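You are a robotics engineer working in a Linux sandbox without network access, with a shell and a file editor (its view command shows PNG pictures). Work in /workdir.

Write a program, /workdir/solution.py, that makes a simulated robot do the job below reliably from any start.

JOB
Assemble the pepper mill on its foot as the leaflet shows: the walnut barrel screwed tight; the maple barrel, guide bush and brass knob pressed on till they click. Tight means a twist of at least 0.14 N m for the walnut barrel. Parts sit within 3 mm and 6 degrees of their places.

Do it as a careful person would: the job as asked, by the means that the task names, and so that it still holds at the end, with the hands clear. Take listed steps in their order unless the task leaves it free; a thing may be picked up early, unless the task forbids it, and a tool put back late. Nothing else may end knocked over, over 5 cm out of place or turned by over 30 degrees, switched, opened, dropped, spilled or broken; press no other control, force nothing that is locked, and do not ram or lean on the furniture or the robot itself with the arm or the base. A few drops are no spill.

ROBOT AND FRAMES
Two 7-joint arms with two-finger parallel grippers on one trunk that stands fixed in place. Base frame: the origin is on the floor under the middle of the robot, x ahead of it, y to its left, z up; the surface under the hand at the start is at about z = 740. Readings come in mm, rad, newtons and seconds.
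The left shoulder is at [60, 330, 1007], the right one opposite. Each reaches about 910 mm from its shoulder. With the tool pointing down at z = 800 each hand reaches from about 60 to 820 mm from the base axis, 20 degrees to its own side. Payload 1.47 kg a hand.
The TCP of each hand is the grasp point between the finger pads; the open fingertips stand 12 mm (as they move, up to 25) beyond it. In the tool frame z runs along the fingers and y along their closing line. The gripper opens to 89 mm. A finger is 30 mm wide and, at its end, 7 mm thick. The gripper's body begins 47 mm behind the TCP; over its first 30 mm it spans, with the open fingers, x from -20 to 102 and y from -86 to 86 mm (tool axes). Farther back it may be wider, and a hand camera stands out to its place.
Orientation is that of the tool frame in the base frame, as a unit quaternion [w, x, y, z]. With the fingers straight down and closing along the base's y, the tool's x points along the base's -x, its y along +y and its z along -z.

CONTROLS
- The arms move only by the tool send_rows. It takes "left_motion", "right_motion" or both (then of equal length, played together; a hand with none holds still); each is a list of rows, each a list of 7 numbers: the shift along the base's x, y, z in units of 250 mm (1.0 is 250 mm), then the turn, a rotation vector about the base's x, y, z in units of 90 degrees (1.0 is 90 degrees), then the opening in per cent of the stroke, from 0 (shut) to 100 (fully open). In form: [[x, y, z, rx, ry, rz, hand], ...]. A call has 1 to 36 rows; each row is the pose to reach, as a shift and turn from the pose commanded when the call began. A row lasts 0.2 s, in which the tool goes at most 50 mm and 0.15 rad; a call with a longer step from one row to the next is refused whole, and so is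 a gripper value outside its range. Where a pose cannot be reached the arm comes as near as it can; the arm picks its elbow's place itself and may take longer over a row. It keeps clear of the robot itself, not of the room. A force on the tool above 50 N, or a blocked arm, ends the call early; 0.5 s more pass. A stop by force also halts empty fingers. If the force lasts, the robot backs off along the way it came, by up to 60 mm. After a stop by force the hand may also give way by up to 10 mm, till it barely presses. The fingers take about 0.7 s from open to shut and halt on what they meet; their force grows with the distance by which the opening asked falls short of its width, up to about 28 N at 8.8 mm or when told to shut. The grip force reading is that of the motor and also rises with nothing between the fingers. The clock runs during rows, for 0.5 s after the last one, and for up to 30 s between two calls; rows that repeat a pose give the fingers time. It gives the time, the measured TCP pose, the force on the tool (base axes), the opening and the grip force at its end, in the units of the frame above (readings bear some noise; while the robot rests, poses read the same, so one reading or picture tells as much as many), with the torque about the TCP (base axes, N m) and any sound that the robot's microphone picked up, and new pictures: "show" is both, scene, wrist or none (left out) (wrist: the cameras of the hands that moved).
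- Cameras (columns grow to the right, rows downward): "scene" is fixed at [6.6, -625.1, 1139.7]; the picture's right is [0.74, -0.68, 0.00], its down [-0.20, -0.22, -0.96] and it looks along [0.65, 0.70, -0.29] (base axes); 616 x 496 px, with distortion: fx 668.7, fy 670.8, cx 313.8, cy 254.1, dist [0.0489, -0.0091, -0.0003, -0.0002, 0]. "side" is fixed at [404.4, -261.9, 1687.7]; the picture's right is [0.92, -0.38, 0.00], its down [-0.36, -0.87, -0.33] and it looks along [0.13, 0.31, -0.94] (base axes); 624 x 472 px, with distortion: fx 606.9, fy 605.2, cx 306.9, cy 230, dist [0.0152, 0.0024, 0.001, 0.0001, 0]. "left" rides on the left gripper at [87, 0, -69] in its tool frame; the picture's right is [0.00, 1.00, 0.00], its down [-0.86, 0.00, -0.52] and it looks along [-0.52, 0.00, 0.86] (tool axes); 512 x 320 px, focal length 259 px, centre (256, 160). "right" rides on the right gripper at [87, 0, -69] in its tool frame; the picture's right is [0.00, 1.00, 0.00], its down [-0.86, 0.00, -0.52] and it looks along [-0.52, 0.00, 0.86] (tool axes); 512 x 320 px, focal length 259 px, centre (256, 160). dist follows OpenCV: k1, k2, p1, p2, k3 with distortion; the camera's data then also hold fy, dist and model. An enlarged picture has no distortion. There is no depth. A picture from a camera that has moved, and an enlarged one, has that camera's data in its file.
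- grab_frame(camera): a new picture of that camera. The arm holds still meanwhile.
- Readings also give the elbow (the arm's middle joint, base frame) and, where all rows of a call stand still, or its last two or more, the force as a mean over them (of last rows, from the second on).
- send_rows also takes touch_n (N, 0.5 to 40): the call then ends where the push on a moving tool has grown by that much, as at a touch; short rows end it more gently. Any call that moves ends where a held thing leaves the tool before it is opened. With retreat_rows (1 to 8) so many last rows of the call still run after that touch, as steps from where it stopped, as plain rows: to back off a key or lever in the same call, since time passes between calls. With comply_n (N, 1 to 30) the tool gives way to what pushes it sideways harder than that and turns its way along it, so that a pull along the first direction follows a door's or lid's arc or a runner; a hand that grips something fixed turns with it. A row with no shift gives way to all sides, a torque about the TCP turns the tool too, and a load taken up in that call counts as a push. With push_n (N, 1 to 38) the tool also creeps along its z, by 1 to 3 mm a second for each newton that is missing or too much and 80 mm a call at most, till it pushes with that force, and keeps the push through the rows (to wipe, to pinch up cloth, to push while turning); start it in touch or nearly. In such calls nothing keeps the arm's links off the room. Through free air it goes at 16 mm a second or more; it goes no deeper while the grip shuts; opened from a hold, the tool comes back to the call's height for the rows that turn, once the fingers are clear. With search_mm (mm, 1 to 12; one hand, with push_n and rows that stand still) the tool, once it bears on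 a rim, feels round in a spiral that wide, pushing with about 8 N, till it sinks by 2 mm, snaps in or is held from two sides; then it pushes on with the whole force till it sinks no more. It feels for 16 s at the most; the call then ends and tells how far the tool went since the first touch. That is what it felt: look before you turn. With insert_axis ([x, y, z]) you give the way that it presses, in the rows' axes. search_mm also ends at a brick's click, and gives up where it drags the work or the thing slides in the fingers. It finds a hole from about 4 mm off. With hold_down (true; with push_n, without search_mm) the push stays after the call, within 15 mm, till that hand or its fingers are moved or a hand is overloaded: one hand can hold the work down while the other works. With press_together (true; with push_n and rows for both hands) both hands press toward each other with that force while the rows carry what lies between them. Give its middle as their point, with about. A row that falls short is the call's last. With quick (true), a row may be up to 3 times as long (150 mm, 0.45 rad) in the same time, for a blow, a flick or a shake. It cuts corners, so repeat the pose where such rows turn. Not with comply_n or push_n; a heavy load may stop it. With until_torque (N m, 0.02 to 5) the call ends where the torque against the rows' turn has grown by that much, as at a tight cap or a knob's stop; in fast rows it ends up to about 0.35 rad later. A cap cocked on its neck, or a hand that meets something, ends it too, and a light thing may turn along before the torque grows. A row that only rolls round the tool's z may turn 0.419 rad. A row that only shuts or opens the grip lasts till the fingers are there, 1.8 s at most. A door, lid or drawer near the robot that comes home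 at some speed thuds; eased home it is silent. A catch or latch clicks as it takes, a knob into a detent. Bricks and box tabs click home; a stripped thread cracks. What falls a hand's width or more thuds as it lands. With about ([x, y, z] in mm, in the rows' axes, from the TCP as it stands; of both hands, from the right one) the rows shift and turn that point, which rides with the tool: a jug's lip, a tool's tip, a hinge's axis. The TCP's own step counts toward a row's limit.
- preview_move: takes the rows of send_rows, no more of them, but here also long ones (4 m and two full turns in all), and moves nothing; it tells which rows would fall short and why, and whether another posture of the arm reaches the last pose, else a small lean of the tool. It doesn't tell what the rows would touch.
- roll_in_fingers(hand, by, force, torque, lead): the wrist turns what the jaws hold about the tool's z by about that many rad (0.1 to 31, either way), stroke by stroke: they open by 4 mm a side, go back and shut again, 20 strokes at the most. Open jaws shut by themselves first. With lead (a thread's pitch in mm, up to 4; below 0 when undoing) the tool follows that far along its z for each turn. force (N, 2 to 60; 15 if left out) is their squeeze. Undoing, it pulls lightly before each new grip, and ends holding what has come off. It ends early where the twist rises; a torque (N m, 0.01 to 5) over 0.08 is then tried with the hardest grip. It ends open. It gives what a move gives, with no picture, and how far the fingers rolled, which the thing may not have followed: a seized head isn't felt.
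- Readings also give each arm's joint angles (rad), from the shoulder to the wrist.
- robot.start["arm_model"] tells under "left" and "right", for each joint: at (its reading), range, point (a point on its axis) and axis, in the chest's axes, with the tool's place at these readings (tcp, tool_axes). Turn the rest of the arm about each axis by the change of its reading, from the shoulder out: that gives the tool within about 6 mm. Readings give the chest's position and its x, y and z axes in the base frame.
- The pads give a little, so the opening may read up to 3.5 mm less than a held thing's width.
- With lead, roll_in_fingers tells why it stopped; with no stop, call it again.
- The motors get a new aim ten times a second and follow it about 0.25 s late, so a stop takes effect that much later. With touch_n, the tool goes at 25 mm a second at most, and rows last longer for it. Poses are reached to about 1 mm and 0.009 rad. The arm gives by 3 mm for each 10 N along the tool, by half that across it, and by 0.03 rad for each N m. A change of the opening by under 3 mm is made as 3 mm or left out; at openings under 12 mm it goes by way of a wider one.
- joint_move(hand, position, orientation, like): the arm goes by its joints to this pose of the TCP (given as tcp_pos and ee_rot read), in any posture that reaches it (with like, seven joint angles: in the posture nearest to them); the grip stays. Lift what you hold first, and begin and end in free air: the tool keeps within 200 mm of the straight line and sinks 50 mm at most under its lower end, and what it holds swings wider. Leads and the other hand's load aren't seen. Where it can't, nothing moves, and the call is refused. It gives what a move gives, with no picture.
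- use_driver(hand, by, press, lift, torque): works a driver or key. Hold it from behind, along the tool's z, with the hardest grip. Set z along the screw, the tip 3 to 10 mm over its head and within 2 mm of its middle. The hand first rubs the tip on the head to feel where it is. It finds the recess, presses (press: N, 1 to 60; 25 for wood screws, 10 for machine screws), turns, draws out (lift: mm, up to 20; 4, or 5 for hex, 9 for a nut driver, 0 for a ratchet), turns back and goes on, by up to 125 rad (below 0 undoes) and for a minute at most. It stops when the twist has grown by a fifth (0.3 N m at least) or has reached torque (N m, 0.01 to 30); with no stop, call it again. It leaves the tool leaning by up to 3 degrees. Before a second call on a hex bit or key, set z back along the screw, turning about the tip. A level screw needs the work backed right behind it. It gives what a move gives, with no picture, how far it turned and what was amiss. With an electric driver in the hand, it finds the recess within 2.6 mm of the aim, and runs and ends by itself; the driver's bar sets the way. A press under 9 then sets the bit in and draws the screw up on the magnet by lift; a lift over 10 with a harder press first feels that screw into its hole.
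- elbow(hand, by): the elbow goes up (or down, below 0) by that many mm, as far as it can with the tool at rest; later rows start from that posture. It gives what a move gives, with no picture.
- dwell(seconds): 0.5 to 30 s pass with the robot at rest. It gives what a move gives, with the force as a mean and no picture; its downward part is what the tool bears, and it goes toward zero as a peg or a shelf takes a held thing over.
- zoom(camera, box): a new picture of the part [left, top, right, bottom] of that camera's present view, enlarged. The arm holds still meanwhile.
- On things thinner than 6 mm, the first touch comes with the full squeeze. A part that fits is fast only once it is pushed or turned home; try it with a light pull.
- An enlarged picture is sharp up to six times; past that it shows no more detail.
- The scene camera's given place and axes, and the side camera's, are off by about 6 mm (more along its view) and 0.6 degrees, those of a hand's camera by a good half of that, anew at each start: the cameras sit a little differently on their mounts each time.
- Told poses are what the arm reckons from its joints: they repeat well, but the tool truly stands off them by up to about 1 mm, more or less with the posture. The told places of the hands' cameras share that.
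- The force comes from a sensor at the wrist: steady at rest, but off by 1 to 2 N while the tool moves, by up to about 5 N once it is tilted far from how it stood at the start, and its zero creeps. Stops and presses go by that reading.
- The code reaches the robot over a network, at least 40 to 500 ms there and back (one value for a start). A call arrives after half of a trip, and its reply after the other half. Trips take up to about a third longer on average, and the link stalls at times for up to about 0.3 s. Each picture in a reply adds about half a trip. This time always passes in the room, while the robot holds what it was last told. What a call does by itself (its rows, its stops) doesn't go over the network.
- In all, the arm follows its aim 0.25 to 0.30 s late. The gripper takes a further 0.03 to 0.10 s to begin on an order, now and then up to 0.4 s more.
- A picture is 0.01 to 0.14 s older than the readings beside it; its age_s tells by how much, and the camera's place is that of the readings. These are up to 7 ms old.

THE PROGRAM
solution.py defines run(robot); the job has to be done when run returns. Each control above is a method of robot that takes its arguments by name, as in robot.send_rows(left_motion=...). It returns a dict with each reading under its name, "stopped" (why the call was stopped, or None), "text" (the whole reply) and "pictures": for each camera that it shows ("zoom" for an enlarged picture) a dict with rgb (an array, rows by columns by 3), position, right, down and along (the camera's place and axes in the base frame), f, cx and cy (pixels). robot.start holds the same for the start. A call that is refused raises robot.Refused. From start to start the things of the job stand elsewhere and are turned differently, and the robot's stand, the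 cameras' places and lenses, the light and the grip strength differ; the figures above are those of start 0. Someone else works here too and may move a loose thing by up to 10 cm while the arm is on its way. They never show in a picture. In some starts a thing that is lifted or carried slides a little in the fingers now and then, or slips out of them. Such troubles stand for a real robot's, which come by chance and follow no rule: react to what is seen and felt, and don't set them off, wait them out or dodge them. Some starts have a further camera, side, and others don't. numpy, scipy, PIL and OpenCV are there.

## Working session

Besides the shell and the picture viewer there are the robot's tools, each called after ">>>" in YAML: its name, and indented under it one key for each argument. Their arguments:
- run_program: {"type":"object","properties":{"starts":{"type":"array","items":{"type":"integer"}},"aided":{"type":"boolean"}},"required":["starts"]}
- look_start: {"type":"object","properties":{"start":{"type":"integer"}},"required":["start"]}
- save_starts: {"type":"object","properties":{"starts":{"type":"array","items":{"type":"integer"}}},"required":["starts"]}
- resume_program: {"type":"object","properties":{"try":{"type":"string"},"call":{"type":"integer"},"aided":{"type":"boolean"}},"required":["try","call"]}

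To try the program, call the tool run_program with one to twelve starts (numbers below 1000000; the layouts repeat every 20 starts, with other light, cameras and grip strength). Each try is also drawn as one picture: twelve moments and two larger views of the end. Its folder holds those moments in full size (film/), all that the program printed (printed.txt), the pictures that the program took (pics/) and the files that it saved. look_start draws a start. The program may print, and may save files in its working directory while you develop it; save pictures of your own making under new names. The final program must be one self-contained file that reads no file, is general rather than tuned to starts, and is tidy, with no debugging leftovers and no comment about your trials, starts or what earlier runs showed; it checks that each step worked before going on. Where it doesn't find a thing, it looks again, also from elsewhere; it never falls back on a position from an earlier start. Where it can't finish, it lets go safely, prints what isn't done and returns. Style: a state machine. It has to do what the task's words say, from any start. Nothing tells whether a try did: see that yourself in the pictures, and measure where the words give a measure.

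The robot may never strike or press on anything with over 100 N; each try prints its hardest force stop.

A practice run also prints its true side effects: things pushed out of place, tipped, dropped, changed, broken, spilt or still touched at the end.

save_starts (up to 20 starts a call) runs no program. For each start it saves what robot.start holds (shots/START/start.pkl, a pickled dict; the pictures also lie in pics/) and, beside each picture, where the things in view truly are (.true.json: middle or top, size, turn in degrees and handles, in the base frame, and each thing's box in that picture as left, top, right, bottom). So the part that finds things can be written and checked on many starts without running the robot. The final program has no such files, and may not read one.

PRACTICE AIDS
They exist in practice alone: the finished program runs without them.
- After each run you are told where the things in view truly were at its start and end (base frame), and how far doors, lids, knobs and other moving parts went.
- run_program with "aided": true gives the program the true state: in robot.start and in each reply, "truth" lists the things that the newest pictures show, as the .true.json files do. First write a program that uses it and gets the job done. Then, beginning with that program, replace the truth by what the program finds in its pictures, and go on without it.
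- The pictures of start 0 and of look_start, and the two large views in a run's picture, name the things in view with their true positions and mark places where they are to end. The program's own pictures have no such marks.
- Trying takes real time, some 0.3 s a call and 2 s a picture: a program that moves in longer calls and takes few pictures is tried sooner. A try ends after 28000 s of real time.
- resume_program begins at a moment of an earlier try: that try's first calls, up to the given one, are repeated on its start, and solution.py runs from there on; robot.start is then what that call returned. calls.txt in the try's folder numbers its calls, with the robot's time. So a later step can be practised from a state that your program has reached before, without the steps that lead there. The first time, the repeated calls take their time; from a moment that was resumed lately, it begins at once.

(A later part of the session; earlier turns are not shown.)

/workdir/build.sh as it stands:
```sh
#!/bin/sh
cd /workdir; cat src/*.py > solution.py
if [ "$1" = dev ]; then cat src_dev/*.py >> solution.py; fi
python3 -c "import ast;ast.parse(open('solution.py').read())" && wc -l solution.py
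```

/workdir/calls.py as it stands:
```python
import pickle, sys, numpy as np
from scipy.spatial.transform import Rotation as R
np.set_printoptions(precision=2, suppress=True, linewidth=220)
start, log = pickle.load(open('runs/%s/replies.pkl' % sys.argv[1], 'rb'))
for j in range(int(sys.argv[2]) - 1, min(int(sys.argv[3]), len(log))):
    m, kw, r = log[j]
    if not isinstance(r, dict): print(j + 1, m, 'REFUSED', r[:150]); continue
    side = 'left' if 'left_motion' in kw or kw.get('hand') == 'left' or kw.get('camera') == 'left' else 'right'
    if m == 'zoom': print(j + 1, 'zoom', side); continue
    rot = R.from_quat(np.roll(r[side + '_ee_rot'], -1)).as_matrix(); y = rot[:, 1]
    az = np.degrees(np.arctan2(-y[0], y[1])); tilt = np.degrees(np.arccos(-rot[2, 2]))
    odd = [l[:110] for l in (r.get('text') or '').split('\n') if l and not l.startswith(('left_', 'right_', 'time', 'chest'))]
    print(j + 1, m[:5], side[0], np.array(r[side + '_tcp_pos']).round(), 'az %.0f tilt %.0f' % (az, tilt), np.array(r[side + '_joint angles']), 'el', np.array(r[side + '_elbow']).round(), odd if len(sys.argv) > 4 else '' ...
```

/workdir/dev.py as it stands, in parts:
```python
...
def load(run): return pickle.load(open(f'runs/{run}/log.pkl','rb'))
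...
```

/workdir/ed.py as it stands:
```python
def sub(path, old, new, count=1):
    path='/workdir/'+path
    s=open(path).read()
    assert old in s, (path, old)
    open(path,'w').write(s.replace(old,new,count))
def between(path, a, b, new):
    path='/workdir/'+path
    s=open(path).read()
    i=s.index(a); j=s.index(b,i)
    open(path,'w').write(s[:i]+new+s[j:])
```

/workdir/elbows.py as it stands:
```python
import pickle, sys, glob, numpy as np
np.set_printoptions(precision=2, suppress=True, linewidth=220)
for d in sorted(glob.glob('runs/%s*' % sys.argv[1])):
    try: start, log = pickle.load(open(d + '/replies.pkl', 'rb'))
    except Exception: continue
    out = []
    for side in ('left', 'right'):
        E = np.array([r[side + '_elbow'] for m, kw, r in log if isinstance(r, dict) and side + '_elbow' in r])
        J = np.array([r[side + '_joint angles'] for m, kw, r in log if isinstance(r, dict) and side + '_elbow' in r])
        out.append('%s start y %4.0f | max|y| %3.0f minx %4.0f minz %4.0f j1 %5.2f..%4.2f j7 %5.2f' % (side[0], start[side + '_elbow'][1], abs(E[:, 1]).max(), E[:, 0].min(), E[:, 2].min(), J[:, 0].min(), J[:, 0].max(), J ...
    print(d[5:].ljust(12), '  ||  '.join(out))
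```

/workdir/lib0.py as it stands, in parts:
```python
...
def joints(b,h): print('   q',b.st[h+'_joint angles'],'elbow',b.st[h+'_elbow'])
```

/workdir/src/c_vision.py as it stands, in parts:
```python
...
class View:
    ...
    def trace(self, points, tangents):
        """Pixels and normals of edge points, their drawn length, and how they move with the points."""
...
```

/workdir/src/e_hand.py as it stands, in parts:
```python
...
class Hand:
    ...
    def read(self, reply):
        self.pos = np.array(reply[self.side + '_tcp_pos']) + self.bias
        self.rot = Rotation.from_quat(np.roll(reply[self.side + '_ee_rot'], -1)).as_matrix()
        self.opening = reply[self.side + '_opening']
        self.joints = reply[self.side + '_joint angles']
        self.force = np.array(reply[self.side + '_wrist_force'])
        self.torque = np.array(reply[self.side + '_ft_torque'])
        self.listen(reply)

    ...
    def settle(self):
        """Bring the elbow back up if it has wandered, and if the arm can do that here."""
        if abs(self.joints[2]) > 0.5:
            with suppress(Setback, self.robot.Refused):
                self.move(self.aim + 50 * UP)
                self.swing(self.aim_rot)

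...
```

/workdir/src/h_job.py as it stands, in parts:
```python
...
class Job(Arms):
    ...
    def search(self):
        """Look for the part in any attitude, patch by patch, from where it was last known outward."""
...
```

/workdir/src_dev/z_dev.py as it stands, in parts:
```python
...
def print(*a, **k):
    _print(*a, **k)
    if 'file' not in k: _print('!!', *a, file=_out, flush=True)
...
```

```bash
cd /workdir; cp -r src tmp/src_v023; python3 summ.py 023; awk '/== pick coil/{c++} c>=1' runs/023_start11/trace.txt | head -75 | cut -c1-260; python3 elbows.py 023
```

```text
023_start11 [#74 send_rows ['heard: thud', 'stopped in row 10 (left hand): the held] <Setback: the coil spring slipped out of the fingers> coil:gap0.2/2.2d burr:l0N/4.9 walnut:gap5.2/0.1d maple:l9N/3.5 maple:gap5.3/1.8d maple:p21N/4.7* maple:gap0.9/0.6d bush:gap1.5/0.6d bush:p34N/2.0* head:gap0.2/4.0d knob:gap0.7/5.0d knob:p31N/1.9* knob:gap-0.4/2.8d | twist 0.015 0.152 0.189 0.213 | low
023_start12 coil:gap-0.8/2.8d burr:l0N/4.6 <Setback: the walnut barrel is not where it should be> walnut:gap6.1/0.4d walnut:gap1.2/0.7d maple:l14N/3.5 maple:gap5.3/1.9d maple:p22N/5.0* maple:gap1.1/0.4d bush:gap1.4/0.2d bush:p25N/1.6* head:l1N/4.5 knob:gap1.5/1.6d knob:p24N/1.7* knob:gap0.0/2.1d | twist -0.019 0.168 | low #149walnut:0.17
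== pick coil  #63 t=110
  #65 see coil   [475.72  45.05 753.91] lean [-0.3 -0.1] d [ 0.07 -0.42 -0.09] share 0.64  TRUE [475.0, 44.0] z[754.0, 768.0] t0
        -> [475.63  45.04 754.  ]
  #67 see coil   [475.39  44.63 754.48] lean [-0.2 -0.1] d [-0.24 -0.4   0.48] share 0.75  TRUE [475.0, 44.0] z[754.0, 768.0] t0
        -> [475.43  44.74 754.38]
  #69 see coil   [474.22  45.12 755.22] lean [-0.1  0. ] d [-1.21  0.38  0.84] share 0.63  TRUE [475.0, 44.0] z[754.0, 768.0] t0
        -> [474.35  44.88 755.12]
  #70 sink left touched False pos [468.37  43.78 785.7 ] load  F [-0.2  0.4  0.1] op 30.0
  #71 grip left asked 8 opening 12.0 pos [468.27  43.78 785.7 ]
== carry coil  #71 t=128
    #74 send_rows ['heard: thud', 'stopped in row 10 (left hand): the held thing left the tool; the commanded pose is now the measured one']
!! Setback: the coil spring slipped out of the fingers
== recover coil  #74 t=133
== survey coil  #74 t=133
  #77 survey {'knob': (0.92, 556, 142), 'foot': (0.75, 604, -44), 'maple': (0.74, 646, 143), 'collar': (0.78, 558, -150), 'walnut': (0.66, 649, -149), 'burr': (0.69, 474, 135), 'seat': (0.67, 566, 56), 'coil': (0.68, 533, 7)}
  #80 survey {'head': (0.96, 585, -239), 'foot': (0.8, 603, -42), 'bush': (0.82, 479, -235), 'walnut': (0.76, 648, -148), 'collar': (0.8, 558, -149), 'band': (0.73, 477, -145), 'coil': (0.7, 533, 8), 'seat': (0.63, 566, 58)}
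== calibrate coil  #80 t=147
== search coil  #80 t=147
  #83 tile 0.68 [534.26   6.8  754.18   0.     0.     1.  ] 0.65 [541.13   6.48 760.34  -0.99   0.03   0.11]
== inspect coil  #83 t=157
  #87 see coil   [536.35   6.87 750.69] lean [ 3.6 -0.2] d [ 2.09  0.07 -3.5 ] share 0.72  TRUE [532.0, 6.0] z[754.0, 768.0] t0
  #87 see coil   [533.49   5.84 756.14] lean [-1.1  1.2] d [-0.77 -0.96  1.96] share 0.81  TRUE [532.0, 6.0] z[754.0, 768.0] t0
        -> [534.73   5.03 754.65]
        -> [534.46   5.31 768.39]
  #87 inspect [534.59   5.17 754.     0.     0.     1.  ]
== choose coil  #87 t=164
  #88 choose right pose [534.59   5.17 754.     0.     0.     1.  ] pick turn 45 x -0.60 mill turn 45
== sight_mill coil  #88 t=168
  #90 see foot   [601.7  -42.33 922.82] lean [ 0.3 -0.4] d [-1.5  -0.39  0.82] share 0.90  TRUE [602.0, -43.0] z[754.0, 778.0] t0
        -> [602.63 -43.02 922.13]
  #92 see foot   [602.26 -42.25 922.4 ] lean [ 0.2 -0.1] d [-0.37  0.77  0.27] share 0.96  TRUE [602.0, -43.0] z[754.0, 778.0] t0
        -> [601.7  -42.3  922.77]
== pick coil  #92 t=175
  #94 see coil   [532.96   7.14 752.88] lean [-0.5  0.1] d [-1.64  1.97 -1.12] share 0.68  TRUE [532.0, 6.0] z[754.0, 768.0] t0
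        -> [531.79   7.33 753.99]
  #96 see coil   [531.64   7.14 753.71] lean [-0.2 -0.1] d [-0.15 -0.19 -0.28] share 0.73  TRUE [532.0, 6.0] z[754.0, 768.0] t0
        -> [532.03   7.14 753.58]
  #98 see coil   [531.98   7.06 753.81] lean [-0.1  0. ] d [-0.04 -0.08  0.22] share 0.65  TRUE [532.0, 6.0] z[754.0, 768.0] t0
        -> [531.65   7.16 753.86]
  #99 sink right touched False pos [526.28   8.43 784.07] load  F [ 0.2  0.2 -0.1] op 30.0
  #100 grip right asked 8 opening 12.0 pos [526.18   8.53 784.37]
== carry coil  #100 t=193
== aim coil  #105 t=202
  #106 see coil   [602.11 -41.35 934.96] lean [-1.1 -0.9] d [0.73 0.84 0.74] share 0.75  TRUE [602.0, -43.0] z[934.0, 948.0] t0
  #106 see coil   [601.97 -41.75 934.87] lean [ 0.1 -0. ] d [-0.14 -0.4  -0.09] share 0.70  TRUE [602.0, -43.0] z[934.0, 948.0] t0
        -> [601.68 -41.71 934.88]
  #106 see foot   [601.85 -42.49 922.61] lean [ 0.3 -0.3] d [ 0.15 -0.19 -0.16] share 0.92  TRUE [602.0, -43.0] z[754.0, 778.0] t0
        -> [601.7  -42.35 922.74]
== lower coil  #107 t=204
  #108 sink right touched False pos [596.08 -40.52 946.36] load [601.53 -42.1  916.48] F [ 0.4  0.1 -0.1] op 12.0
  #109 sink right touched False pos [595.88 -41.02 817.06] load [601.34 -42.54 787.18] F [0.6 0.3 0. ] op 12.0
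  #110 sink right touched False pos [596.58 -40.52 806.46] load [602.09 -42.04 776.59] F [0.6 0.1 2.4] op 12.0
  #111 grip right asked 25 opening 25.2 pos [596.28 -40.52 805.06]
== check coil  #112 t=219
  #113 see foot   [601.37 -42.41 754.77] lean [ 0.1 -0.1] d [-1.84 -0.47  0.77] share 0.72  TRUE [602.0, -44.0] z[754.0, 778.0] t0
  #113 see coil   [601.39 -42.41 777.  ] lean [ 2.2 -0.1] d [ 0.02 -0.01  0.23] share 0.74  TRUE [602.0, -44.0] z[776.0, 790.0] t0
  #113 check 
== choose burr  #113 t=219
  #115 choose left pose [474.38 135.19 754.     0.     0.     1.  ] pick turn 45 x -0.60 mill turn 45
== sight_mill burr  #115 t=226
  #117 see foot   [602.48 -43.3  770.32] lean [-0.1 -0. ] d [ 1.11 -0.89  1.32] share 0.75  TRUE [602.0, -44.0] z[754.0, 778.0] t0
        -> [603.23 -43.4  769.46]
  #119 see foot   [602.41 -43.17 770.56] lean [-0.1 -0.1] d [-0.82  0.23  1.1 ] share 0.74  TRUE [602.0, -44.0] z[754.0, 778.0] t0
        -> [602.74 -43.15 770.03]
== pick burr  #119 t=232
  #121 see burr   [473.5  134.53 755.97] lean [-0. -0.] d [-0.88 -0.66  1.97] share 0.87  TRUE [473.0, 134.0] z[754.0, 777.0] t0
        -> [474.9  135.04 754.51]
  #123 see burr   [473.35 134.48 755.8 ] lean [-0.1 -0.1] d [-1.55 -0.55  1.29] share 0.91  TRUE [473.0, 134.0] z[754.0, 777.0] t0
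        -> [474.2  134.79 755.22]
  #125 see burr   [473.59 134.41 755.81] lean [-0.1 -0.1] d [-0.61 -0.38  0.59] share 0.84  TRUE [473.0, 134.0] z[754.0, 777.0] t0
        -> [473.74 134.53 755.67]
  #126 sink left touched False pos [469.12 132.32 800.07] load  F [-0.4  0.4  0.4] op 50.0
  #127 grip left asked 0 opening 31.2 pos [469.62 133.12 800.67]
== carry burr  #127 t=250
== aim burr  #132 t=266
023_start11  l start y  370 | max|y| 439 minx   -8 minz 1199 j1  0.03..1.35 j7 -2.62  ||  r start y -426 | max|y| 444 minx  -50 minz 1194 j1  0.01..1.47 j7 -2.68
023_start12  l start y  464 | max|y| 450 minx   -7 minz 1168 j1 -0.01..1.26 j7 -2.71  ||  r start y -413 | max|y| 413 minx  -15 minz 1156 j1 -0.04..1.45 j7 -2.63
```

```bash
cd /workdir && grep -E "swing|choose " runs/023_start12/trace.txt | grep -v "==" | cut -c1-200; grep -c . runs/023_start12/trace.txt
```

```text
  #2 swing left [ 0.66 -0.5  -0.32  2.15 -0.15  1.48 -2.55]
  #4 swing right [ 0.81 -0.24 -0.35  2.12 -0.08  1.25 -2.63]
  #33 choose left pose [670.94 150.18 754.     0.     0.     1.  ] pick turn 45 x -0.60 mill turn 45
  #58 choose left pose [495.1 138.9 754.    0.    0.    1. ] pick turn 45 x -0.60 mill turn 45
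  #83 choose left pose [489.82 229.59 754.     0.     0.     1.  ] pick turn 45 x -0.60 mill turn 45
  #113 choose left pose [583.74 152.27 754.     0.     0.     1.  ] pick turn 35 x -0.60 mill turn 45
  #138 choose left pose [664.54 -49.75 754.     0.     0.     1.  ] pick turn 45 x -0.60 mill turn 45
  #157 choose left pose [653.77 -21.87 754.     0.     0.     1.  ] pick turn 65 x -0.60 mill turn 45
  #161 swing left [ 0.16 -0.22  0.5   2.1  -0.54  0.94 -1.88]
  #165 swing left [ 1.26  0.27 -0.47  1.58 -0.52  1.09 -1.81]
  #188 swing left [ 1.16  0.16 -0.53  1.9  -0.63  0.82 -1.79]
  #190 swing left [-0.01 -0.37  0.01  2.15  0.    1.37  2.18]
  #191 swing right [ 0.04 -0.37  0.03  2.14  0.01  1.37  2.17]
  #267 choose right pose [493.42 -48.98 754.     0.     0.     1.  ] pick turn 45 x -0.60 mill turn 45
  #270 swing right [ 0.15 -0.37 -0.06  2.14 -0.02  1.37 -2.15]
  #296 choose left pose [659.19 240.62 754.     0.     0.     1.  ] pick turn 45 x -0.60 mill turn 45
  #297 swing left [ 0.01 -0.37 -0.02  2.15 -0.    1.37 -2.31]
  #301 swing left [ 0.51 -0.19  0.18  2.18 -0.66  0.9  -1.76]
  #350 choose right pose [ 495.66 -138.85  754.      0.      0.      1.  ] pick turn 45 x -0.60 mill turn 45
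  #392 choose right pose [ 601.72 -142.15  754.      0.      0.      1.  ] pick turn 45 x -0.60 mill turn 45
  #395 swing right [ 0.92  0.33 -0.14  1.66 -0.64  0.87 -1.83]
  #425 choose right pose [574.4  -52.14 754.     0.     0.     1.  ] pick turn 45 x -0.60 mill turn 45
  #451 choose left pose [569.47 238.52 754.     0.     0.     1.  ] pick turn 45 x -0.60 mill turn 45
547
```

```bash
cd /workdir && python3 - <<'E'
import pickle,numpy as np
s,log=pickle.load(open('runs/020_start19/replies.pkl','rb'))
print([np.round(j['range'],2).tolist() for j in s['arm_model']['left']['joints']] if 'joints' in s['arm_model']['left'] else s['arm_model']['left'])
E
python3 calls.py 020_start19 276 297 | grep -v zoom | cut -c1-170; python3 calls.py 023_start12 158 166 | grep -v zoom| cut -c1-170
```

```text
{'at': [1.07408, -0.4852, -0.40596, 2.09509, -0.1857, 1.50029, -2.42007], 'range': [[-3.05433, 3.05433], [-2.02458, 2.05949], [-3.05433, 3.05433], [-0.05236, 3.15905], [-3.05433, 3.05433], [-1.65806, 3.10669], [-3.05433, 3.05433]], 'point': [[60.0, 330.0, 0.0], [60.0, 330.0, 0.0], [-5.1, 450.1, 259.2], [33.4, 422.5, 281.7], [302.9, 203.3, 333.0], [302.9, 203.3, 333.0], [359.7, 153.0, 235.9]], 'axis': [[0.0, 0.0, -1.0], [0.8791, 0.4766, 0.0], [0.2223, -0.41, -0.8846], [0.6412, 0.745, -0.1842], [-0.7471, 0.6608, 0.072], [0.6625, 0.7491, 0.0], [0.0012, -0.001, 1.0]], 'slides': [False, False, False, False, False, False, False], 'tcp': [359.5, 153.2, 86.1], 'tool_axes': [[-1.0, 0.0026, 0.0012], [0.0027, 1.0, 0.001], [-0.0012, 0.001, -1.0]]}
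277 send_ r [640.  20. 966.] az -17 tilt 37 [ 0.64  0.47  0.04  1.58 -0.76  0.84 -1.74] el [ 203. -221. 1244.] 
278 send_ r [ 558.  -99. 1030.] az 0 tilt 0 [ 0.26  0.25  0.21  1.56 -0.04  1.34 -2.68] el [ 175. -289. 1279.] 
280 send_ r [ 419. -290. 1030.] az -38 tilt 37 [ 0.1  -0.71  0.25  2.63 -0.48  0.89 -1.9 ] el [ -93. -332. 1263.] 
281 send_ l [ 557.  121. 1029.] az 0 tilt 0 [ 2.56 -0.49 -1.88  1.58 -0.46  1.43 -2.43] el [ 214.  372. 1258.] 
283 send_ l [624. 129. 968.] az 33 tilt 37 [ 2.77 -0.43 -2.1   1.84 -1.14  1.1  -1.41] el [ 213.  342. 1262.] 
285 send_ l [680. 165. 858.] az 33 tilt 37 [ 2.81 -0.73 -2.23  1.77 -1.45  1.04 -1.3 ] el [ 281.  363. 1203.] 
287 send_ l [713. 187. 806.] az 33 tilt 37 [ 2.85 -0.88 -2.32  1.66 -1.55  0.99 -1.29] el [ 309.  365. 1167.] 
289 send_ l [715. 189. 803.] az 33 tilt 37 [ 2.85 -0.88 -2.33  1.66 -1.56  0.98 -1.29] el [ 309.  366. 1165.] 
290 send_ l [715. 189. 803.] az 33 tilt 37 [ 2.85 -0.88 -2.32  1.66 -1.56  0.98 -1.29] el [ 309.  366. 1165.] 
291 send_ l [715. 189. 818.] az 33 tilt 37 [ 2.83 -0.86 -2.3   1.66 -1.53  1.   -1.32] el [ 305.  368. 1172.] 
292 send_ l [714. 189. 988.] az 33 tilt 37 [ 2.74 -0.63 -2.12  1.57 -1.25  1.15 -1.6 ] el [ 258.  365. 1227.] 
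293 send_ l [560.  40. 996.] az 18 tilt 37 [ 2.68 -0.36 -1.85  1.94 -1.11  1.06 -1.51] el [ 187.  336. 1276.] 
295 send_ l [591. -60. 997.] az 17 tilt 37 [ 3.06 -1.02 -1.61  1.5  -1.67  1.66 -1.45] el [ 315.  298. 1158.] 
296 send_ l [593. -60. 997.] az 17 tilt 37 [ 3.06 -1.02 -1.61  1.5  -1.67  1.66 -1.46] el [ 315.  297. 1157.] 
297 send_ l [593. -59. 996.] az 17 tilt 37 [ 3.06 -1.04 -1.59  1.5  -1.69  1.68 -1.46] el [ 317.  298. 1153.] 
158 send_ l [ 499.   84. 1029.] az 19 tilt 37 [ 0.14 -0.18  0.53  2.2  -0.62  0.83 -1.77] el [  49.  305. 1303.] 
160 send_ l [ 498.   84. 1080.] az 19 tilt 37 [ 0.16 -0.22  0.5   2.1  -0.54  0.93 -1.88] el [  37.  308. 1303.] 
161 joint l [ 498.   85. 1081.] az 19 tilt 37 [ 0.16 -0.22  0.5   2.1  -0.54  0.94 -1.88] el [  37.  308. 1303.] 
162 send_ l [ 543.  -48. 1029.] az 19 tilt 37 [ 0.32  0.32  0.63  1.66 -0.89  1.15 -1.55] el [ 176.  259. 1272.] 
164 send_ l [ 543.  -48. 1080.] az 19 tilt 37 [ 0.33  0.3   0.64  1.55 -0.84  1.24 -1.64] el [ 169.  259. 1275.] 
165 joint l [ 542.  -49. 1081.] az 19 tilt 37 [ 1.26  0.27 -0.47  1.58 -0.52  1.09 -1.81] el [ 120.  221. 1277.] 
166 send_ l [559. -86. 966.] az 34 tilt 37 [ 1.21  0.61 -0.44  1.39 -0.43  1.14 -1.52] el [ 154.  144. 1219.] 
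```

```bash
cd /workdir && python3 - <<'E'
from ed import sub, between
sub('src/e_hand.py',"if abs(self.joints[2]) > 0.5:","if abs(self.joints[2]) > 0.9 or abs(self.elbow[1]) > 440:")
sub('src/e_hand.py',"        self.joints = reply[self.side + '_joint angles']\n","        self.joints, self.elbow = reply[self.side + '_joint angles'], reply[self.side + '_elbow']\n")
E
./build.sh dev
```

```text
1629 solution.py
```

>>> run_program:
  starts: [10,13,16,19,1,5]
  aided: true

```text
start 10: the program ran to its end; ended at 1034 s after 567 calls; force stops 0; side effects: none; picture: runs/024_start10/film.png
truly, at the start (base frame, mm): mill foot middle [602.0, -49.0, 766.0], turned -89.0 degrees; grinder shaft middle [650.0, 46.0, 830.0], turned -89.0 degrees; coil spring middle [475.0, 39.0, 761.0], turned -89.0 degrees; ring burr middle [474.0, 129.0, 765.0], turned -89.0 degrees; blue spring seat middle [565.0, 50.0, 758.0], turned -89.0 degrees; purple band middle [478.0, -151.0, 758.0], turned -89.0 degrees; domed mill head middle [585.0, -245.0, 771.0], turned -89.0 degrees; steel collar middle [558.0, -155.0, 758.0], turned -89.0 degrees; walnut barrel middle [648.0, -154.0, 788.0], turned -89.0 degrees; maple barrel middle [644.0, 136.0, 775.0], turned -89.0 degrees; guide bush middle [480.0, -241.0, 762.0], turned -89.0 degrees; brass knob middle [554.0, 135.0, 763.0], turned -89.0 degrees; assembly board middle [562.0, -50.0, 747.0], turned -89.0 degrees; yellow cloth middle [595.0, 410.0, 762.0], its own corners [[538.0, 470.0, 741.0], [489.0, 369.0, 744.0], [673.0, 409.0, 741.0], [638.0, 522.0, 741.0]], 24% lying open
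truly, at the end (base frame, mm): mill foot middle [602.0, -49.0, 766.0], turned -91.0 degrees; grinder shaft middle [602.0, -49.0, 838.0], turned -94.0 degrees; coil spring middle [603.0, -49.0, 783.0], turned -105.0 degrees; ring burr middle [603.0, -49.0, 773.0], turned -91.0 degrees; blue spring seat middle [602.0, -49.0, 794.0], turned -101.0 degrees; purple band middle [602.0, -49.0, 825.0], turned -74.0 degrees; domed mill head middle [602.0, -49.0, 888.0], turned -26.0 degrees; steel collar middle [602.0, -49.0, 909.0], turned -81.0 degrees; walnut barrel middle [602.0, -49.0, 804.0], turned -97.0 degrees; maple barrel middle [602.0, -49.0, 850.0], turned -102.0 degrees; guide bush middle [602.0, -49.0, 872.0], turned -73.0 degrees; brass knob middle [602.0, -49.0, 923.0], turned -100.0 degrees; yellow cloth middle [595.0, 410.0, 762.0], its own corners [[538.0, 470.0, 741.0], [489.0, 369.0, 744.0], [673.0, 409.0, 741.0], [638.0, 522.0, 741.0]], 24% lying open; assembly board middle [562.0, -50.0, 747.0], turned -89.0 degrees
Setback: the purple band has turned in the fingers
Setback: the domed head slipped out of the fingers
calls 567 robot time 1033.5

start 13: the program ran to its end; ended at 1043 s after 543 calls; force stops 0; side effects: none; picture: runs/024_start13/film.png
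truly, at the start (base frame, mm): mill foot middle [600.0, 107.0, 766.0], turned -87.0 degrees; grinder shaft middle [646.0, 204.0, 830.0], turned -87.0 degrees; coil spring middle [471.0, 191.0, 761.0], turned -87.0 degrees; ring burr middle [467.0, 280.0, 765.0], turned -87.0 degrees; blue spring seat middle [561.0, 205.0, 758.0], turned -87.0 degrees; purple band middle [481.0, 1.0, 758.0], turned -87.0 degrees; domed mill head middle [590.0, -89.0, 771.0], turned -87.0 degrees; steel collar middle [561.0, 0.0, 758.0], turned -87.0 degrees; walnut barrel middle [651.0, 4.0, 788.0], turned -87.0 degrees; maple barrel middle [636.0, 294.0, 775.0], turned -87.0 degrees; guide bush middle [485.0, -89.0, 762.0], turned -87.0 degrees; brass knob middle [546.0, 289.0, 763.0], turned -87.0 degrees; assembly board middle [561.0, 105.0, 747.0], turned -87.0 degrees
truly, at the end (base frame, mm): mill foot middle [602.0, 107.0, 766.0], turned -87.0 degrees; grinder shaft middle [602.0, 106.0, 838.0], turned -100.0 degrees; coil spring middle [603.0, 106.0, 783.0], turned -36.0 degrees; ring burr middle [602.0, 106.0, 773.0], turned -115.0 degrees; blue spring seat middle [602.0, 106.0, 794.0], turned -74.0 degrees; purple band middle [602.0, 107.0, 825.0], turned -75.0 degrees; domed mill head middle [602.0, 107.0, 888.0], turned -78.0 degrees; steel collar middle [602.0, 106.0, 909.0], turned -77.0 degrees; walnut barrel middle [602.0, 107.0, 804.0], turned -69.0 degrees; maple barrel middle [602.0, 107.0, 850.0], turned -107.0 degrees; guide bush middle [602.0, 107.0, 872.0], turned -65.0 degrees; brass knob middle [602.0, 106.0, 923.0], turned -106.0 degrees; yellow cloth middle [595.0, 560.0, 762.0], its own corners [[538.0, 620.0, 741.0], [489.0, 519.0, 744.0], [673.0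, 560.0, 741.0], [637.0, 672.0, 741.0]], 24% lying open; assembly board middle [561.0, 105.0, 747.0], turned -87.0 degrees
Setback: the coil spring slipped out of the fingers
Setback: the blue spring seat is not where it should be
calls 543 robot time 1042.8

start 16: the program ran to its end; ended at 859 s after 470 calls; force stops 0; side effects: none; picture: runs/024_start16/film.png
truly, at the start (base frame, mm): mill foot middle [670.0, -42.0, 766.0], turned -88.0 degrees; grinder shaft middle [717.0, 55.0, 830.0], turned -88.0 degrees; coil spring middle [542.0, 44.0, 761.0], turned -88.0 degrees; ring burr middle [540.0, 134.0, 765.0], turned -88.0 degrees; blue spring seat middle [632.0, 57.0, 758.0], turned -88.0 degrees; purple band middle [548.0, -146.0, 758.0], turned -88.0 degrees; domed mill head middle [656.0, -237.0, 771.0], turned -88.0 degrees; steel collar middle [628.0, -148.0, 758.0], turned -88.0 degrees; walnut barrel middle [718.0, -145.0, 788.0], turned -88.0 degrees; maple barrel middle [709.0, 144.0, 775.0], turned -88.0 degrees; guide bush middle [551.0, -236.0, 762.0], turned -88.0 degrees; brass knob middle [619.0, 142.0, 763.0], turned -88.0 degrees; assembly board middle [630.0, -43.0, 747.0], turned -88.0 degrees; yellow cloth middle [645.0, 410.0, 762.0], its own corners [[588.0, 470.0, 741.0], [539.0, 369.0, 744.0], [723.0, 409.0, 741.0], [688.0, 522.0, 741.0]], 24% lying open
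truly, at the end (base frame, mm): mill foot middle [672.0, -42.0, 766.0], turned -79.0 degrees; grinder shaft middle [672.0, -42.0, 838.0], turned -87.0 degrees; coil spring middle [672.0, -42.0, 783.0], turned -79.0 degrees; ring burr middle [672.0, -42.0, 773.0], turned -84.0 degrees; blue spring seat middle [672.0, -42.0, 794.0], turned -82.0 degrees; purple band middle [672.0, -43.0, 825.0], turned -84.0 degrees; domed mill head middle [672.0, -42.0, 888.0], turned -72.0 degrees; steel collar middle [672.0, -43.0, 909.0], turned -82.0 degrees; walnut barrel middle [672.0, -42.0, 804.0], turned -82.0 degrees; maple barrel middle [672.0, -42.0, 850.0], turned -104.0 degrees; guide bush middle [672.0, -42.0, 872.0], turned -70.0 degrees; brass knob middle [672.0, -42.0, 923.0], turned -112.0 degrees; yellow cloth middle [645.0, 410.0, 762.0], its own corners [[588.0, 470.0, 741.0], [539.0, 369.0, 744.0], [723.0, 409.0, 741.0], [688.0, 522.0, 741.0]], 24% lying open
calls 470 robot time 859.3

start 19: the program ran to its end; ended at 905 s after 488 calls; force stops 0; side effects: none; picture: runs/024_start19/film.png
truly, at the start (base frame, mm): mill foot middle [680.0, 6.0, 766.0], turned -88.0 degrees; grinder shaft middle [727.0, 103.0, 830.0], turned -88.0 degrees; coil spring middle [553.0, 93.0, 761.0], turned -88.0 degrees; ring burr middle [550.0, 183.0, 765.0], turned -88.0 degrees; blue spring seat middle [642.0, 105.0, 758.0], turned -88.0 degrees; purple band middle [558.0, -97.0, 758.0], turned -88.0 degrees; domed mill head middle [666.0, -189.0, 771.0], turned -88.0 degrees; steel collar middle [638.0, -100.0, 758.0], turned -88.0 degrees; walnut barrel middle [728.0, -97.0, 788.0], turned -88.0 degrees; maple barrel middle [720.0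, 193.0, 775.0], turned -88.0 degrees; guide bush middle [561.0, -187.0, 762.0], turned -88.0 degrees; brass knob middle [630.0, 190.0, 763.0], turned -88.0 degrees; assembly board middle [640.0, 5.0, 747.0], turned -88.0 degrees
truly, at the end (base frame, mm): mill foot middle [681.0, 6.0, 766.0], turned -88.0 degrees; grinder shaft middle [682.0, 5.0, 838.0], turned -95.0 degrees; coil spring middle [682.0, 5.0, 783.0], turned -95.0 degrees; ring burr middle [681.0, 5.0, 773.0], turned -91.0 degrees; blue spring seat middle [681.0, 5.0, 794.0], turned -84.0 degrees; purple band middle [681.0, 5.0, 825.0], turned -86.0 degrees; domed mill head middle [682.0, 5.0, 888.0], turned -73.0 degrees; steel collar middle [681.0, 5.0, 909.0], turned -72.0 degrees; walnut barrel middle [681.0, 6.0, 804.0], turned -96.0 degrees; maple barrel middle [681.0, 6.0, 850.0], turned -104.0 degrees; guide bush middle [681.0, 6.0, 872.0], turned -74.0 degrees; brass knob middle [682.0, 5.0, 923.0], turned -112.0 degrees; yellow cloth middle [645.0, 460.0, 762.0], its own corners [[588.0, 520.0, 741.0], [539.0, 419.0, 744.0], [724.0, 459.0, 741.0], [688.0, 572.0, 741.0]], 24% lying open
Setback: the guide bush is not where it should be
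calls 488 robot time 905.4

start 1: the program ran to its end; ended at 974 s after 511 calls; force stops 0; side effects: none; picture: runs/024_start1/film.png
truly, at the start (base frame, mm): mill foot middle [560.0, 5.0, 766.0], turned -90.0 degrees; grinder shaft middle [610.0, 100.0, 830.0], turned -90.0 degrees; coil spring middle [435.0, 95.0, 761.0], turned -90.0 degrees; ring burr middle [435.0, 185.0, 765.0], turned -90.0 degrees; blue spring seat middle [525.0, 105.0, 758.0], turned -90.0 degrees; purple band middle [435.0, -95.0, 758.0], turned -90.0 degrees; domed mill head middle [540.0, -190.0, 771.0], turned -90.0 degrees; steel collar middle [515.0, -100.0, 758.0], turned -90.0 degrees; walnut barrel middle [605.0, -100.0, 788.0], turned -90.0 degrees; maple barrel middle [605.0, 190.0, 775.0], turned -90.0 degrees; guide bush middle [435.0, -185.0, 762.0], turned -90.0 degrees; brass knob middle [515.0, 190.0, 763.0], turned -90.0 degrees; assembly board middle [520.0, 5.0, 747.0], turned -90.0 degrees; yellow cloth middle [545.0, 460.0, 762.0], its own corners [[488.0, 520.0, 741.0], [439.0, 419.0, 744.0], [624.0, 459.0, 741.0], [588.0, 572.0, 741.0]], 24% lying open; leaflet middle [844.0, -21.0, 873.0], turned -84.0 degrees
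truly, at the end (base frame, mm): mill foot middle [561.0, 6.0, 766.0], turned -90.0 degrees; grinder shaft middle [561.0, 6.0, 838.0], turned -101.0 degrees; coil spring middle [561.0, 6.0, 783.0], turned -109.0 degrees; ring burr middle [561.0, 6.0, 773.0], turned -102.0 degrees; blue spring seat middle [561.0, 6.0, 794.0], turned -98.0 degrees; purple band middle [560.0, 6.0, 825.0], turned -88.0 degrees; domed mill head middle [561.0, 6.0, 888.0], turned -72.0 degrees; steel collar middle [561.0, 6.0, 909.0], turned -83.0 degrees; walnut barrel middle [561.0, 6.0, 804.0], turned -87.0 degrees; maple barrel middle [561.0, 6.0, 850.0], turned -112.0 degrees; guide bush middle [561.0, 6.0, 872.0], turned -77.0 degrees; brass knob middle [561.0, 6.0, 923.0], turned -106.0 degrees; yellow cloth middle [545.0, 460.0, 762.0], its own corners [[488.0, 520.0, 741.0], [439.0, 419.0, 744.0], [624.0, 459.0, 741.0], [588.0, 572.0, 741.0]], 24% lying open; assembly board middle [520.0, 5.0, 747.0], turned -90.0 degrees
Setback: the coil spring slipped out of the fingers
calls 511 robot time 974.3

start 5: the program ran to its end; ended at 994 s after 474 calls; force stops 0; side effects: none; picture: runs/024_start5/film.png
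truly, at the start (base frame, mm): mill foot middle [660.0, 55.0, 766.0], turned -90.0 degrees; grinder shaft middle [710.0, 150.0, 830.0], turned -90.0 degrees; coil spring middle [535.0, 145.0, 761.0], turned -90.0 degrees; ring burr middle [535.0, 235.0, 765.0], turned -90.0 degrees; blue spring seat middle [625.0, 155.0, 758.0], turned -90.0 degrees; purple band middle [535.0, -45.0, 758.0], turned -90.0 degrees; domed mill head middle [640.0, -140.0, 771.0], turned -90.0 degrees; steel collar middle [615.0, -50.0, 758.0], turned -90.0 degrees; walnut barrel middle [705.0, -50.0, 788.0], turned -90.0 degrees; maple barrel middle [705.0, 240.0, 775.0], turned -90.0 degrees; guide bush middle [535.0, -135.0, 762.0], turned -90.0 degrees; brass knob middle [615.0, 240.0, 763.0], turned -90.0 degrees; assembly board middle [620.0, 55.0, 747.0], turned -90.0 degrees
truly, at the end (base frame, mm): mill foot middle [661.0, 55.0, 766.0], turned -90.0 degrees; grinder shaft middle [661.0, 54.0, 838.0], turned -99.0 degrees; coil spring middle [662.0, 55.0, 783.0], turned -93.0 degrees; ring burr middle [661.0, 54.0, 773.0], turned -105.0 degrees; blue spring seat middle [661.0, 54.0, 794.0], turned -87.0 degrees; purple band middle [661.0, 55.0, 825.0], turned -79.0 degrees; domed mill head middle [661.0, 54.0, 888.0], turned -76.0 degrees; steel collar middle [661.0, 54.0, 909.0], turned -81.0 degrees; walnut barrel middle [661.0, 55.0, 804.0], turned -73.0 degrees; maple barrel middle [661.0, 55.0, 850.0], turned -105.0 degrees; guide bush middle [661.0, 55.0, 872.0], turned -80.0 degrees; brass knob middle [661.0, 54.0, 923.0], turned -106.0 degrees; yellow cloth middle [645.0, 510.0, 762.0], its own corners [[588.0, 570.0, 741.0], [539.0, 469.0, 744.0], [723.0, 510.0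, 741.0], [687.0, 622.0, 741.0]], 24% lying open
Setback: the purple band is not where it should be
calls 474 robot time 993.8
```

```bash
cd /workdir; python3 summ.py 024 | cut -c1-620; python3 elbows.py 024
```

```text
024_start1 [#75 send_rows ['heard: thud', 'stopped in row 10 (left hand): the held] <Setback: the coil spring slipped out of the fingers> walnut:gap4.5/0.3d maple:l10N/3.1 maple:gap5.2/1.7d maple:p21N/5.0* bush:gap1.2/1.2d bush:p34N/2.0* knob:gap0.8/6.4d knob:p27N/1.6* knob:gap0.9/2.9d | twist -0.015 0.209 | low #92coil:0.50 #94coil:0.55 #96coil:0.51
024_start10 coil:gap-0.4/3.6d walnut:gap5.1/0.1d band:l4N/4.3 band:l4N/4.0 <Setback: the purple band has turned in the fingers> band:l9N/0.8 band:l1N/4.5 maple:l11N/3.2 maple:gap4.6/2.4d maple:p19N/4.6* bush:gap1.5/0.0d bush:p32N/1.5* <Setback: the domed head slipped out of the fingers> knob:gap1.6/0.3d knob:p26N/1.5* | twist -0.063 0.110 0.113 0.147 | low
024_start13 <Setback: the coil spring slipped out of the fingers> coil:gap0.8/1.6d <Setback: the blue spring seat is not where it should be> walnut:gap5.2/0.5d maple:l9N/3.4 maple:gap4.9/0.3d maple:p16N/4.1* bush:l0N/4.2 bush:gap1.4/0.4d bush:p30N/1.7* knob:gap1.6/2.8d knob:p27N/1.9* | twist -0.015 0.148 0.156 0.170 | low #180seat:0.20
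024_start16 coil:gap-0.4/2.0d burr:l0N/4.4 walnut:gap5.3/0.1d maple:l12N/2.9 maple:gap5.8/1.6d maple:p20N/5.0* maple:gap1.3/0.0d bush:gap1.4/0.5d bush:p32N/2.1* head:gap0.2/4.4d knob:gap1.3/2.5d knob:p30N/1.8* | twist -0.025 0.173 | low
024_start19 walnut:gap5.0/0.1d maple:l11N/3.1 maple:gap4.5/0.7d maple:p18N/4.0* <Setback: the guide bush is not where it should be> bush:gap1.8/0.5d bush:p26N/1.6* knob:gap1.3/3.9d knob:p28N/1.7* | twist -0.004 0.157 0.169 0.215 | low #342bush:0.16
024_start5 walnut:gap5.4/0.3d walnut:gap0.9/0.5d <Setback: the purple band is not where it should be> maple:l12N/3.1 maple:gap5.4/0.2d maple:p20N/4.8* bush:gap1.5/0.2d bush:p30N/1.8* knob:gap1.1/4.7d knob:p24N/1.5* | twist 0.089 0.256 0.266 0.274 | low #251band:0.19
024_start1   l start y  454 | max|y| 437 minx  -29 minz 1208 j1 -0.18..1.67 j7 -2.60  ||  r start y -328 | max|y| 434 minx -102 minz 1206 j1 -0.91..1.18 j7 -2.62
024_start10  l start y  360 | max|y| 394 minx    4 minz 1197 j1  0.05..0.94 j7 -2.65  ||  r start y -416 | max|y| 416 minx  -60 minz 1192 j1 -0.28..1.03 j7 -2.80
024_start13  l start y  559 | max|y| 397 minx  -92 minz 1111 j1 -2.40..1.04 j7 -2.74  ||  r start y -327 | max|y| 391 minx    3 minz 1137 j1  0.05..0.95 j7 -2.50
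024_start16  l start y  375 | max|y| 394 minx    3 minz 1159 j1 -0.02..1.21 j7 -2.71  ||  r start y -438 | max|y| 439 minx    3 minz 1131 j1 -0.21..1.45 j7 -2.75
024_start19  l start y  422 | max|y| 403 minx    2 minz 1127 j1 -0.01..1.23 j7 -2.77  ||  r start y -338 | max|y| 390 minx    3 minz 1178 j1 -0.04..0.87 j7 -2.75
024_start5   l start y  473 | max|y| 410 minx  -20 minz 1145 j1 -0.60..0.99 j7 -2.81  ||  r start y -349 | max|y| 395 minx    3 minz 1121 j1  0.06..0.97 j7 -2.67
```

```bash
cd /workdir && awk '/== pick band/{c++} c>=1' runs/024_start10/trace.txt | head -52 | cut -c1-200
```

```text
== pick band  #258 t=495
  #260 see band   [ 478.1  -150.43  754.04] lean [ 0. -0.] d [0.78 0.37 0.04] share 0.85  TRUE [478.0, -151.0] z[754.0, 762.0] t0
        -> [ 478.12 -150.44  754.01]
  #262 see band   [ 478.47 -150.45  753.9 ] lean [-0. -0.] d [ 0.35 -0.02 -0.12] share 0.80  TRUE [478.0, -151.0] z[754.0, 762.0] t0
        -> [ 478.28 -150.41  753.98]
  #264 see band   [ 478.09 -150.27  754.01] lean [-0. -0.] d [-0.19  0.14  0.03] share 0.86  TRUE [478.0, -151.0] z[754.0, 762.0] t0
        -> [ 478.23 -150.35  753.99]
  #265 sink right touched False pos [ 475.73 -149.26  781.08] load  F [-1.5  0.8  1.2] op 65.2
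  #266 grip right asked 0 opening 46.7 pos [ 475.83 -149.26  781.38]
== carry band  #266 t=511
== aim band  #271 t=523
  #272 see band   [600.64 -47.51 850.37] lean [-1.   0.4] d [-1.05  0.54  0.6 ] share 0.77  TRUE [601.0, -49.0] z[850.0, 859.0] t1
  #272 see band   [599.11 -46.98 850.58] lean [-0.1 -0.1] d [-1.54  0.53  0.22] share 0.63  TRUE [601.0, -49.0] z[850.0, 859.0] t1
        -> [600.57 -47.46 850.22]
  #272 see foot   [602.04 -48.32 838.19] lean [0. 0.] d [-0.09 -0.01  0.1 ] share 0.89  TRUE [603.0, -50.0] z[754.0, 778.0] t0
        -> [602.08 -48.33 838.15]
  #274 see band   [602.34 -49.19 843.79] lean [-1.1  0.4] d [ 0.4  -0.26  0.09] share 0.77  TRUE [602.0, -50.0] z[843.0, 853.0] t1
  #274 see band   [599.7  -47.85 844.31] lean [-0.1 -0.1] d [-2.64  1.34  0.52] share 0.62  TRUE [602.0, -50.0] z[843.0, 853.0] t1
        -> [600.98 -48.27 843.99]
  #274 see foot   [602.08 -48.21 838.15] lean [-0.  0.] d [-0.01  0.12 -0.  ] share 0.86  TRUE [603.0, -50.0] z[754.0, 778.0] t0
        -> [602.09 -48.28 838.14]
== lower band  #275 t=526
    #276 send_rows ["stopped in row 11 (right hand): the force on the tool changed by as much as was asked; the commanded pose now lies on the row's line, as far along as "]
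  #276 sink right touched True pos [601.46 -48.54 863.23] load [601.8  -48.21 836.58] F [-1.4  0.6  1.1] op 46.4
      #277 press [601.36 -48.34 863.23] aim [ 0.1 -0.2  0. ] F [-1.5  0.7  1. ] T [-0.05 -0.1  -0.01]
      #278 press [601.46 -48.84 862.23] aim [-0.52  0.03 -1.33] F [-1.8  1.3  3.8] T [ 0.   -0.04 -0.02]
      #279 press [600.56 -48.94 858.93] aim [-0.01  0.26  0.57] F [-1.   1.2  1.2] T [-0.08 -0.1  -0.04]
  #280 push sunk 4.3 clicks 0 peak [-0.3  0.6  2.8]
== back_off band  #280 t=534
== aim band  #281 t=536
  #282 see band   [602.28 -48.72 845.91] lean [ 4.9 -0.9] d [ 0.21 -0.47  0.05] share 0.79  TRUE [603.0, -50.0] z[843.0, 857.0] t5
        -> [602.27 -48.72 845.92]
  #282 see foot   [602.07 -48.35 838.2 ] lean [0. 0.] d [-0.02 -0.07  0.05] share 0.86  TRUE [603.0, -50.0] z[754.0, 778.0] t0
        -> [602.08 -48.3  838.16]
  #284 see band   [602.79 -48.74 844.3 ] lean [-0.1  0.1] d [-0.02  0.1  -0.03] share 0.77  TRUE [604.0, -50.0] z[844.0, 853.0] t0
  #284 see band   [602.91 -48.78 844.3 ] lean [-0.2  0.1] d [ 0.12 -0.04  0.01] share 0.77  TRUE [604.0, -50.0] z[844.0, 853.0] t0
        -> [602.87 -48.77 844.31]
  #284 see foot   [601.73 -48.38 837.98] lean [ 0. -0.] d [-0.34 -0.09 -0.18] share 0.85  TRUE [603.0, -50.0] z[754.0, 778.0] t0
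        -> [602.07 -48.34 838.08]
== lower band  #284 t=537
    #285 send_rows ["stopped in row 11 (right hand): the force on the tool changed by as much as was asked; the commanded pose now lies on the row's line, as far along as "]
  #285 sink right touched True pos [599.97 -47.66 862.05] load [602.96 -48.17 835.61] F [-1.6  1.2  1.6] op 46.4
      #286 press [600.07 -47.66 862.05] aim [-0.1  0.   0. ] F [-1.8  1.2  1.4] T [-0.09 -0.05 -0.06]
      #287 press [599.97 -47.86 861.75] aim [-0.52 -0.07 -2.03] F [-1.9  1.3  3.9] T [-0.09 -0.02 -0.06]
      #288 press [598.77 -48.76 858.05] aim [0.38 0.75 0.17] F [-1.4  1.6  1.3] T [-0.08 -0.09 -0.04]
  #289 push sunk 4.0 clicks 0 peak [-0.1  0.1  2.5]
== back_off band  #289 t=546
== aim band  #290 t=548
  #291 see band   [603.03 -48.75 847.28] lean [ 4.4 -0.8] d [-0.3   0.09  0.03] share 0.73  TRUE [604.0, -50.0] z[845.0, 858.0] t4
        -> [603.05 -48.75 847.28]
!! Setback: the purple band has turned in the fingers
== recover band  #291 t=548
```

```bash
cd /workdir && cat > miss.py <<'E'
"""miss.py PREFIX...: believed lateral miss at the first sink of each lower; free vs fixed in-hand fits"""
import glob,re,sys,collections,numpy as np
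V=lambda s:np.array(s.split(),float)
M=collections.defaultdict(list); F=collections.defaultdict(list)
for pat in sys.argv[1:]:
  for f in sorted(glob.glob(f'/workdir/runs/{pat}*/trace.txt')):
    st=nm=''; last=None; prev=None
    for l in open(f):
        if l.startswith('=='): st,nm=l.split()[1:3]; k=0
        m=re.search(r'-> \[(.*?)\]',l)
        if m: last=V(m[1])
        m=re.search(r'#(\d+) see (\w+) +\[(.*?)\] lean \[(.*?)\] d \[(.*?)\] share (\S+)',l)
        if m and st=='aim' and m[2]==nm:
            if prev and prev[0]==m[1]: F[nm].append((prev[2]-float(m[6]),np.linalg.norm(prev[3]),np.linalg.norm(prev[1]-V(m[3])),prev[2]))
            prev=(m[1],V(m[3]),float(m[6]),V(m[4]))
        m=re.search(r'sink \w+ touched (\w+) pos \[(.*?)\] load \[(.*?)\]',l)
        if m and st=='lower':
            k+=1
            if k==1: M[nm].append(np.linalg.norm((V(m[3])-last)[:2]))
for n in M: print(n.ljust(7),*['%.1f'%v for v in M[n]])
print('free-fixed share / lean / distance')
for n in F: print(n.ljust(7),*['%.2f/%.1f/%.1f'%v[:3] for v in F[n]])
E
python3 miss.py 023 024
```

```text
shaft   0.3 0.3 0.3 0.1 0.4 0.3 0.7 0.5
coil    0.3 0.6 0.8 0.3 0.2 0.3 0.1 0.4
burr    0.3 0.5 0.5 1.0 0.3 0.2 0.5 0.4
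seat    0.5 0.3 0.3 0.3 0.3 0.3 0.2 0.4
walnut  0.9 0.5 0.8 0.7 0.5 0.5 0.7 0.4
band    0.1 0.3 0.3 0.3 0.9 0.2 1.0 0.5 0.4 0.2 0.2
maple   0.5 0.7 0.8 0.3 0.4 0.2 0.3 0.4
bush    0.3 0.3 0.3 0.3 0.4 0.4 0.4 0.4
head    0.2 0.6 0.5 0.4 0.2 0.2 0.2 0.4
collar  0.5 0.5 0.5 0.2 0.4 0.4 0.6 0.2
knob    0.3 0.3 0.3 0.3 0.2 0.4 0.6 0.3
free-fixed share / lean / distance
shaft   0.00/1.3/0.2 0.03/1.6/0.3 0.01/1.2/0.2 0.00/0.3/0.0 0.00/0.9/0.3 0.01/0.8/0.2 0.00/0.2/0.1 0.02/1.2/0.3 0.00/0.3/0.1
coil    0.05/1.4/0.4 0.02/1.9/0.2 0.04/1.7/0.1 0.00/0.4/0.3 0.02/1.1/0.3 0.02/2.2/1.0 0.02/1.6/0.3 -0.05/1.2/1.6
burr    0.14/1.1/0.4 0.05/0.9/0.1 0.05/0.9/0.2 0.01/0.4/0.1 0.04/0.7/0.3 0.04/0.7/0.2 0.04/0.6/0.2 0.04/0.6/0.3 0.00/0.1/0.0 0.01/0.1/0.1 0.03/0.4/0.2
seat    0.00/0.4/0.2 0.00/0.4/0.0 0.00/0.1/0.1 0.01/0.0/0.2 0.01/0.4/0.5 0.00/0.4/0.3 0.00/0.3/0.1 0.00/0.2/0.2
walnut  0.07/0.9/0.6 0.04/0.7/0.5 0.00/0.5/0.1 0.01/0.6/0.2 0.02/0.6/0.2 0.01/0.2/0.1 0.02/0.4/0.3 -0.01/0.1/0.1 0.00/0.1/0.1 0.02/0.4/0.2
band    0.10/0.9/0.4 0.09/0.6/0.3 0.02/0.4/0.1 0.14/1.1/1.6 0.15/1.2/3.0 0.00/0.1/0.1 0.00/0.4/0.4 0.00/0.4/0.2 0.01/0.2/0.7 0.01/0.2/0.6 0.01/0.3/0.2 0.01/0.1/0.3 0.02/0.1/0.3
maple   0.00/0.3/0.0 0.02/0.3/0.1 0.00/0.1/0.1 0.14/1.2/0.5 0.05/0.9/0.4 0.00/0.1/0.0 0.03/0.1/0.1 0.03/0.4/0.2
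bush    0.00/0.1/0.1 0.01/0.2/0.2 0.02/0.4/0.1 0.02/0.2/0.2 0.07/0.5/0.6 0.01/0.2/0.1 0.01/0.0/0.3 0.04/0.3/0.4
head    0.04/1.1/0.5 0.03/0.9/0.5 0.02/0.9/0.3 0.03/1.0/0.5 0.21/2.2/0.8 0.02/0.7/0.5 0.04/0.9/0.5 0.08/1.6/0.9
collar  0.00/0.6/0.3 0.01/0.3/0.4 0.00/0.6/0.2 0.01/0.2/0.0 0.01/0.5/0.9 0.01/0.2/0.2 0.00/0.3/0.1 0.01/0.3/0.3
knob    0.05/3.1/1.2 0.02/1.6/0.6 0.03/1.7/0.8 0.01/1.1/0.4 0.06/2.6/1.3 0.03/2.0/1.1 0.02/1.2/0.7 0.01/1.2/0.5
```

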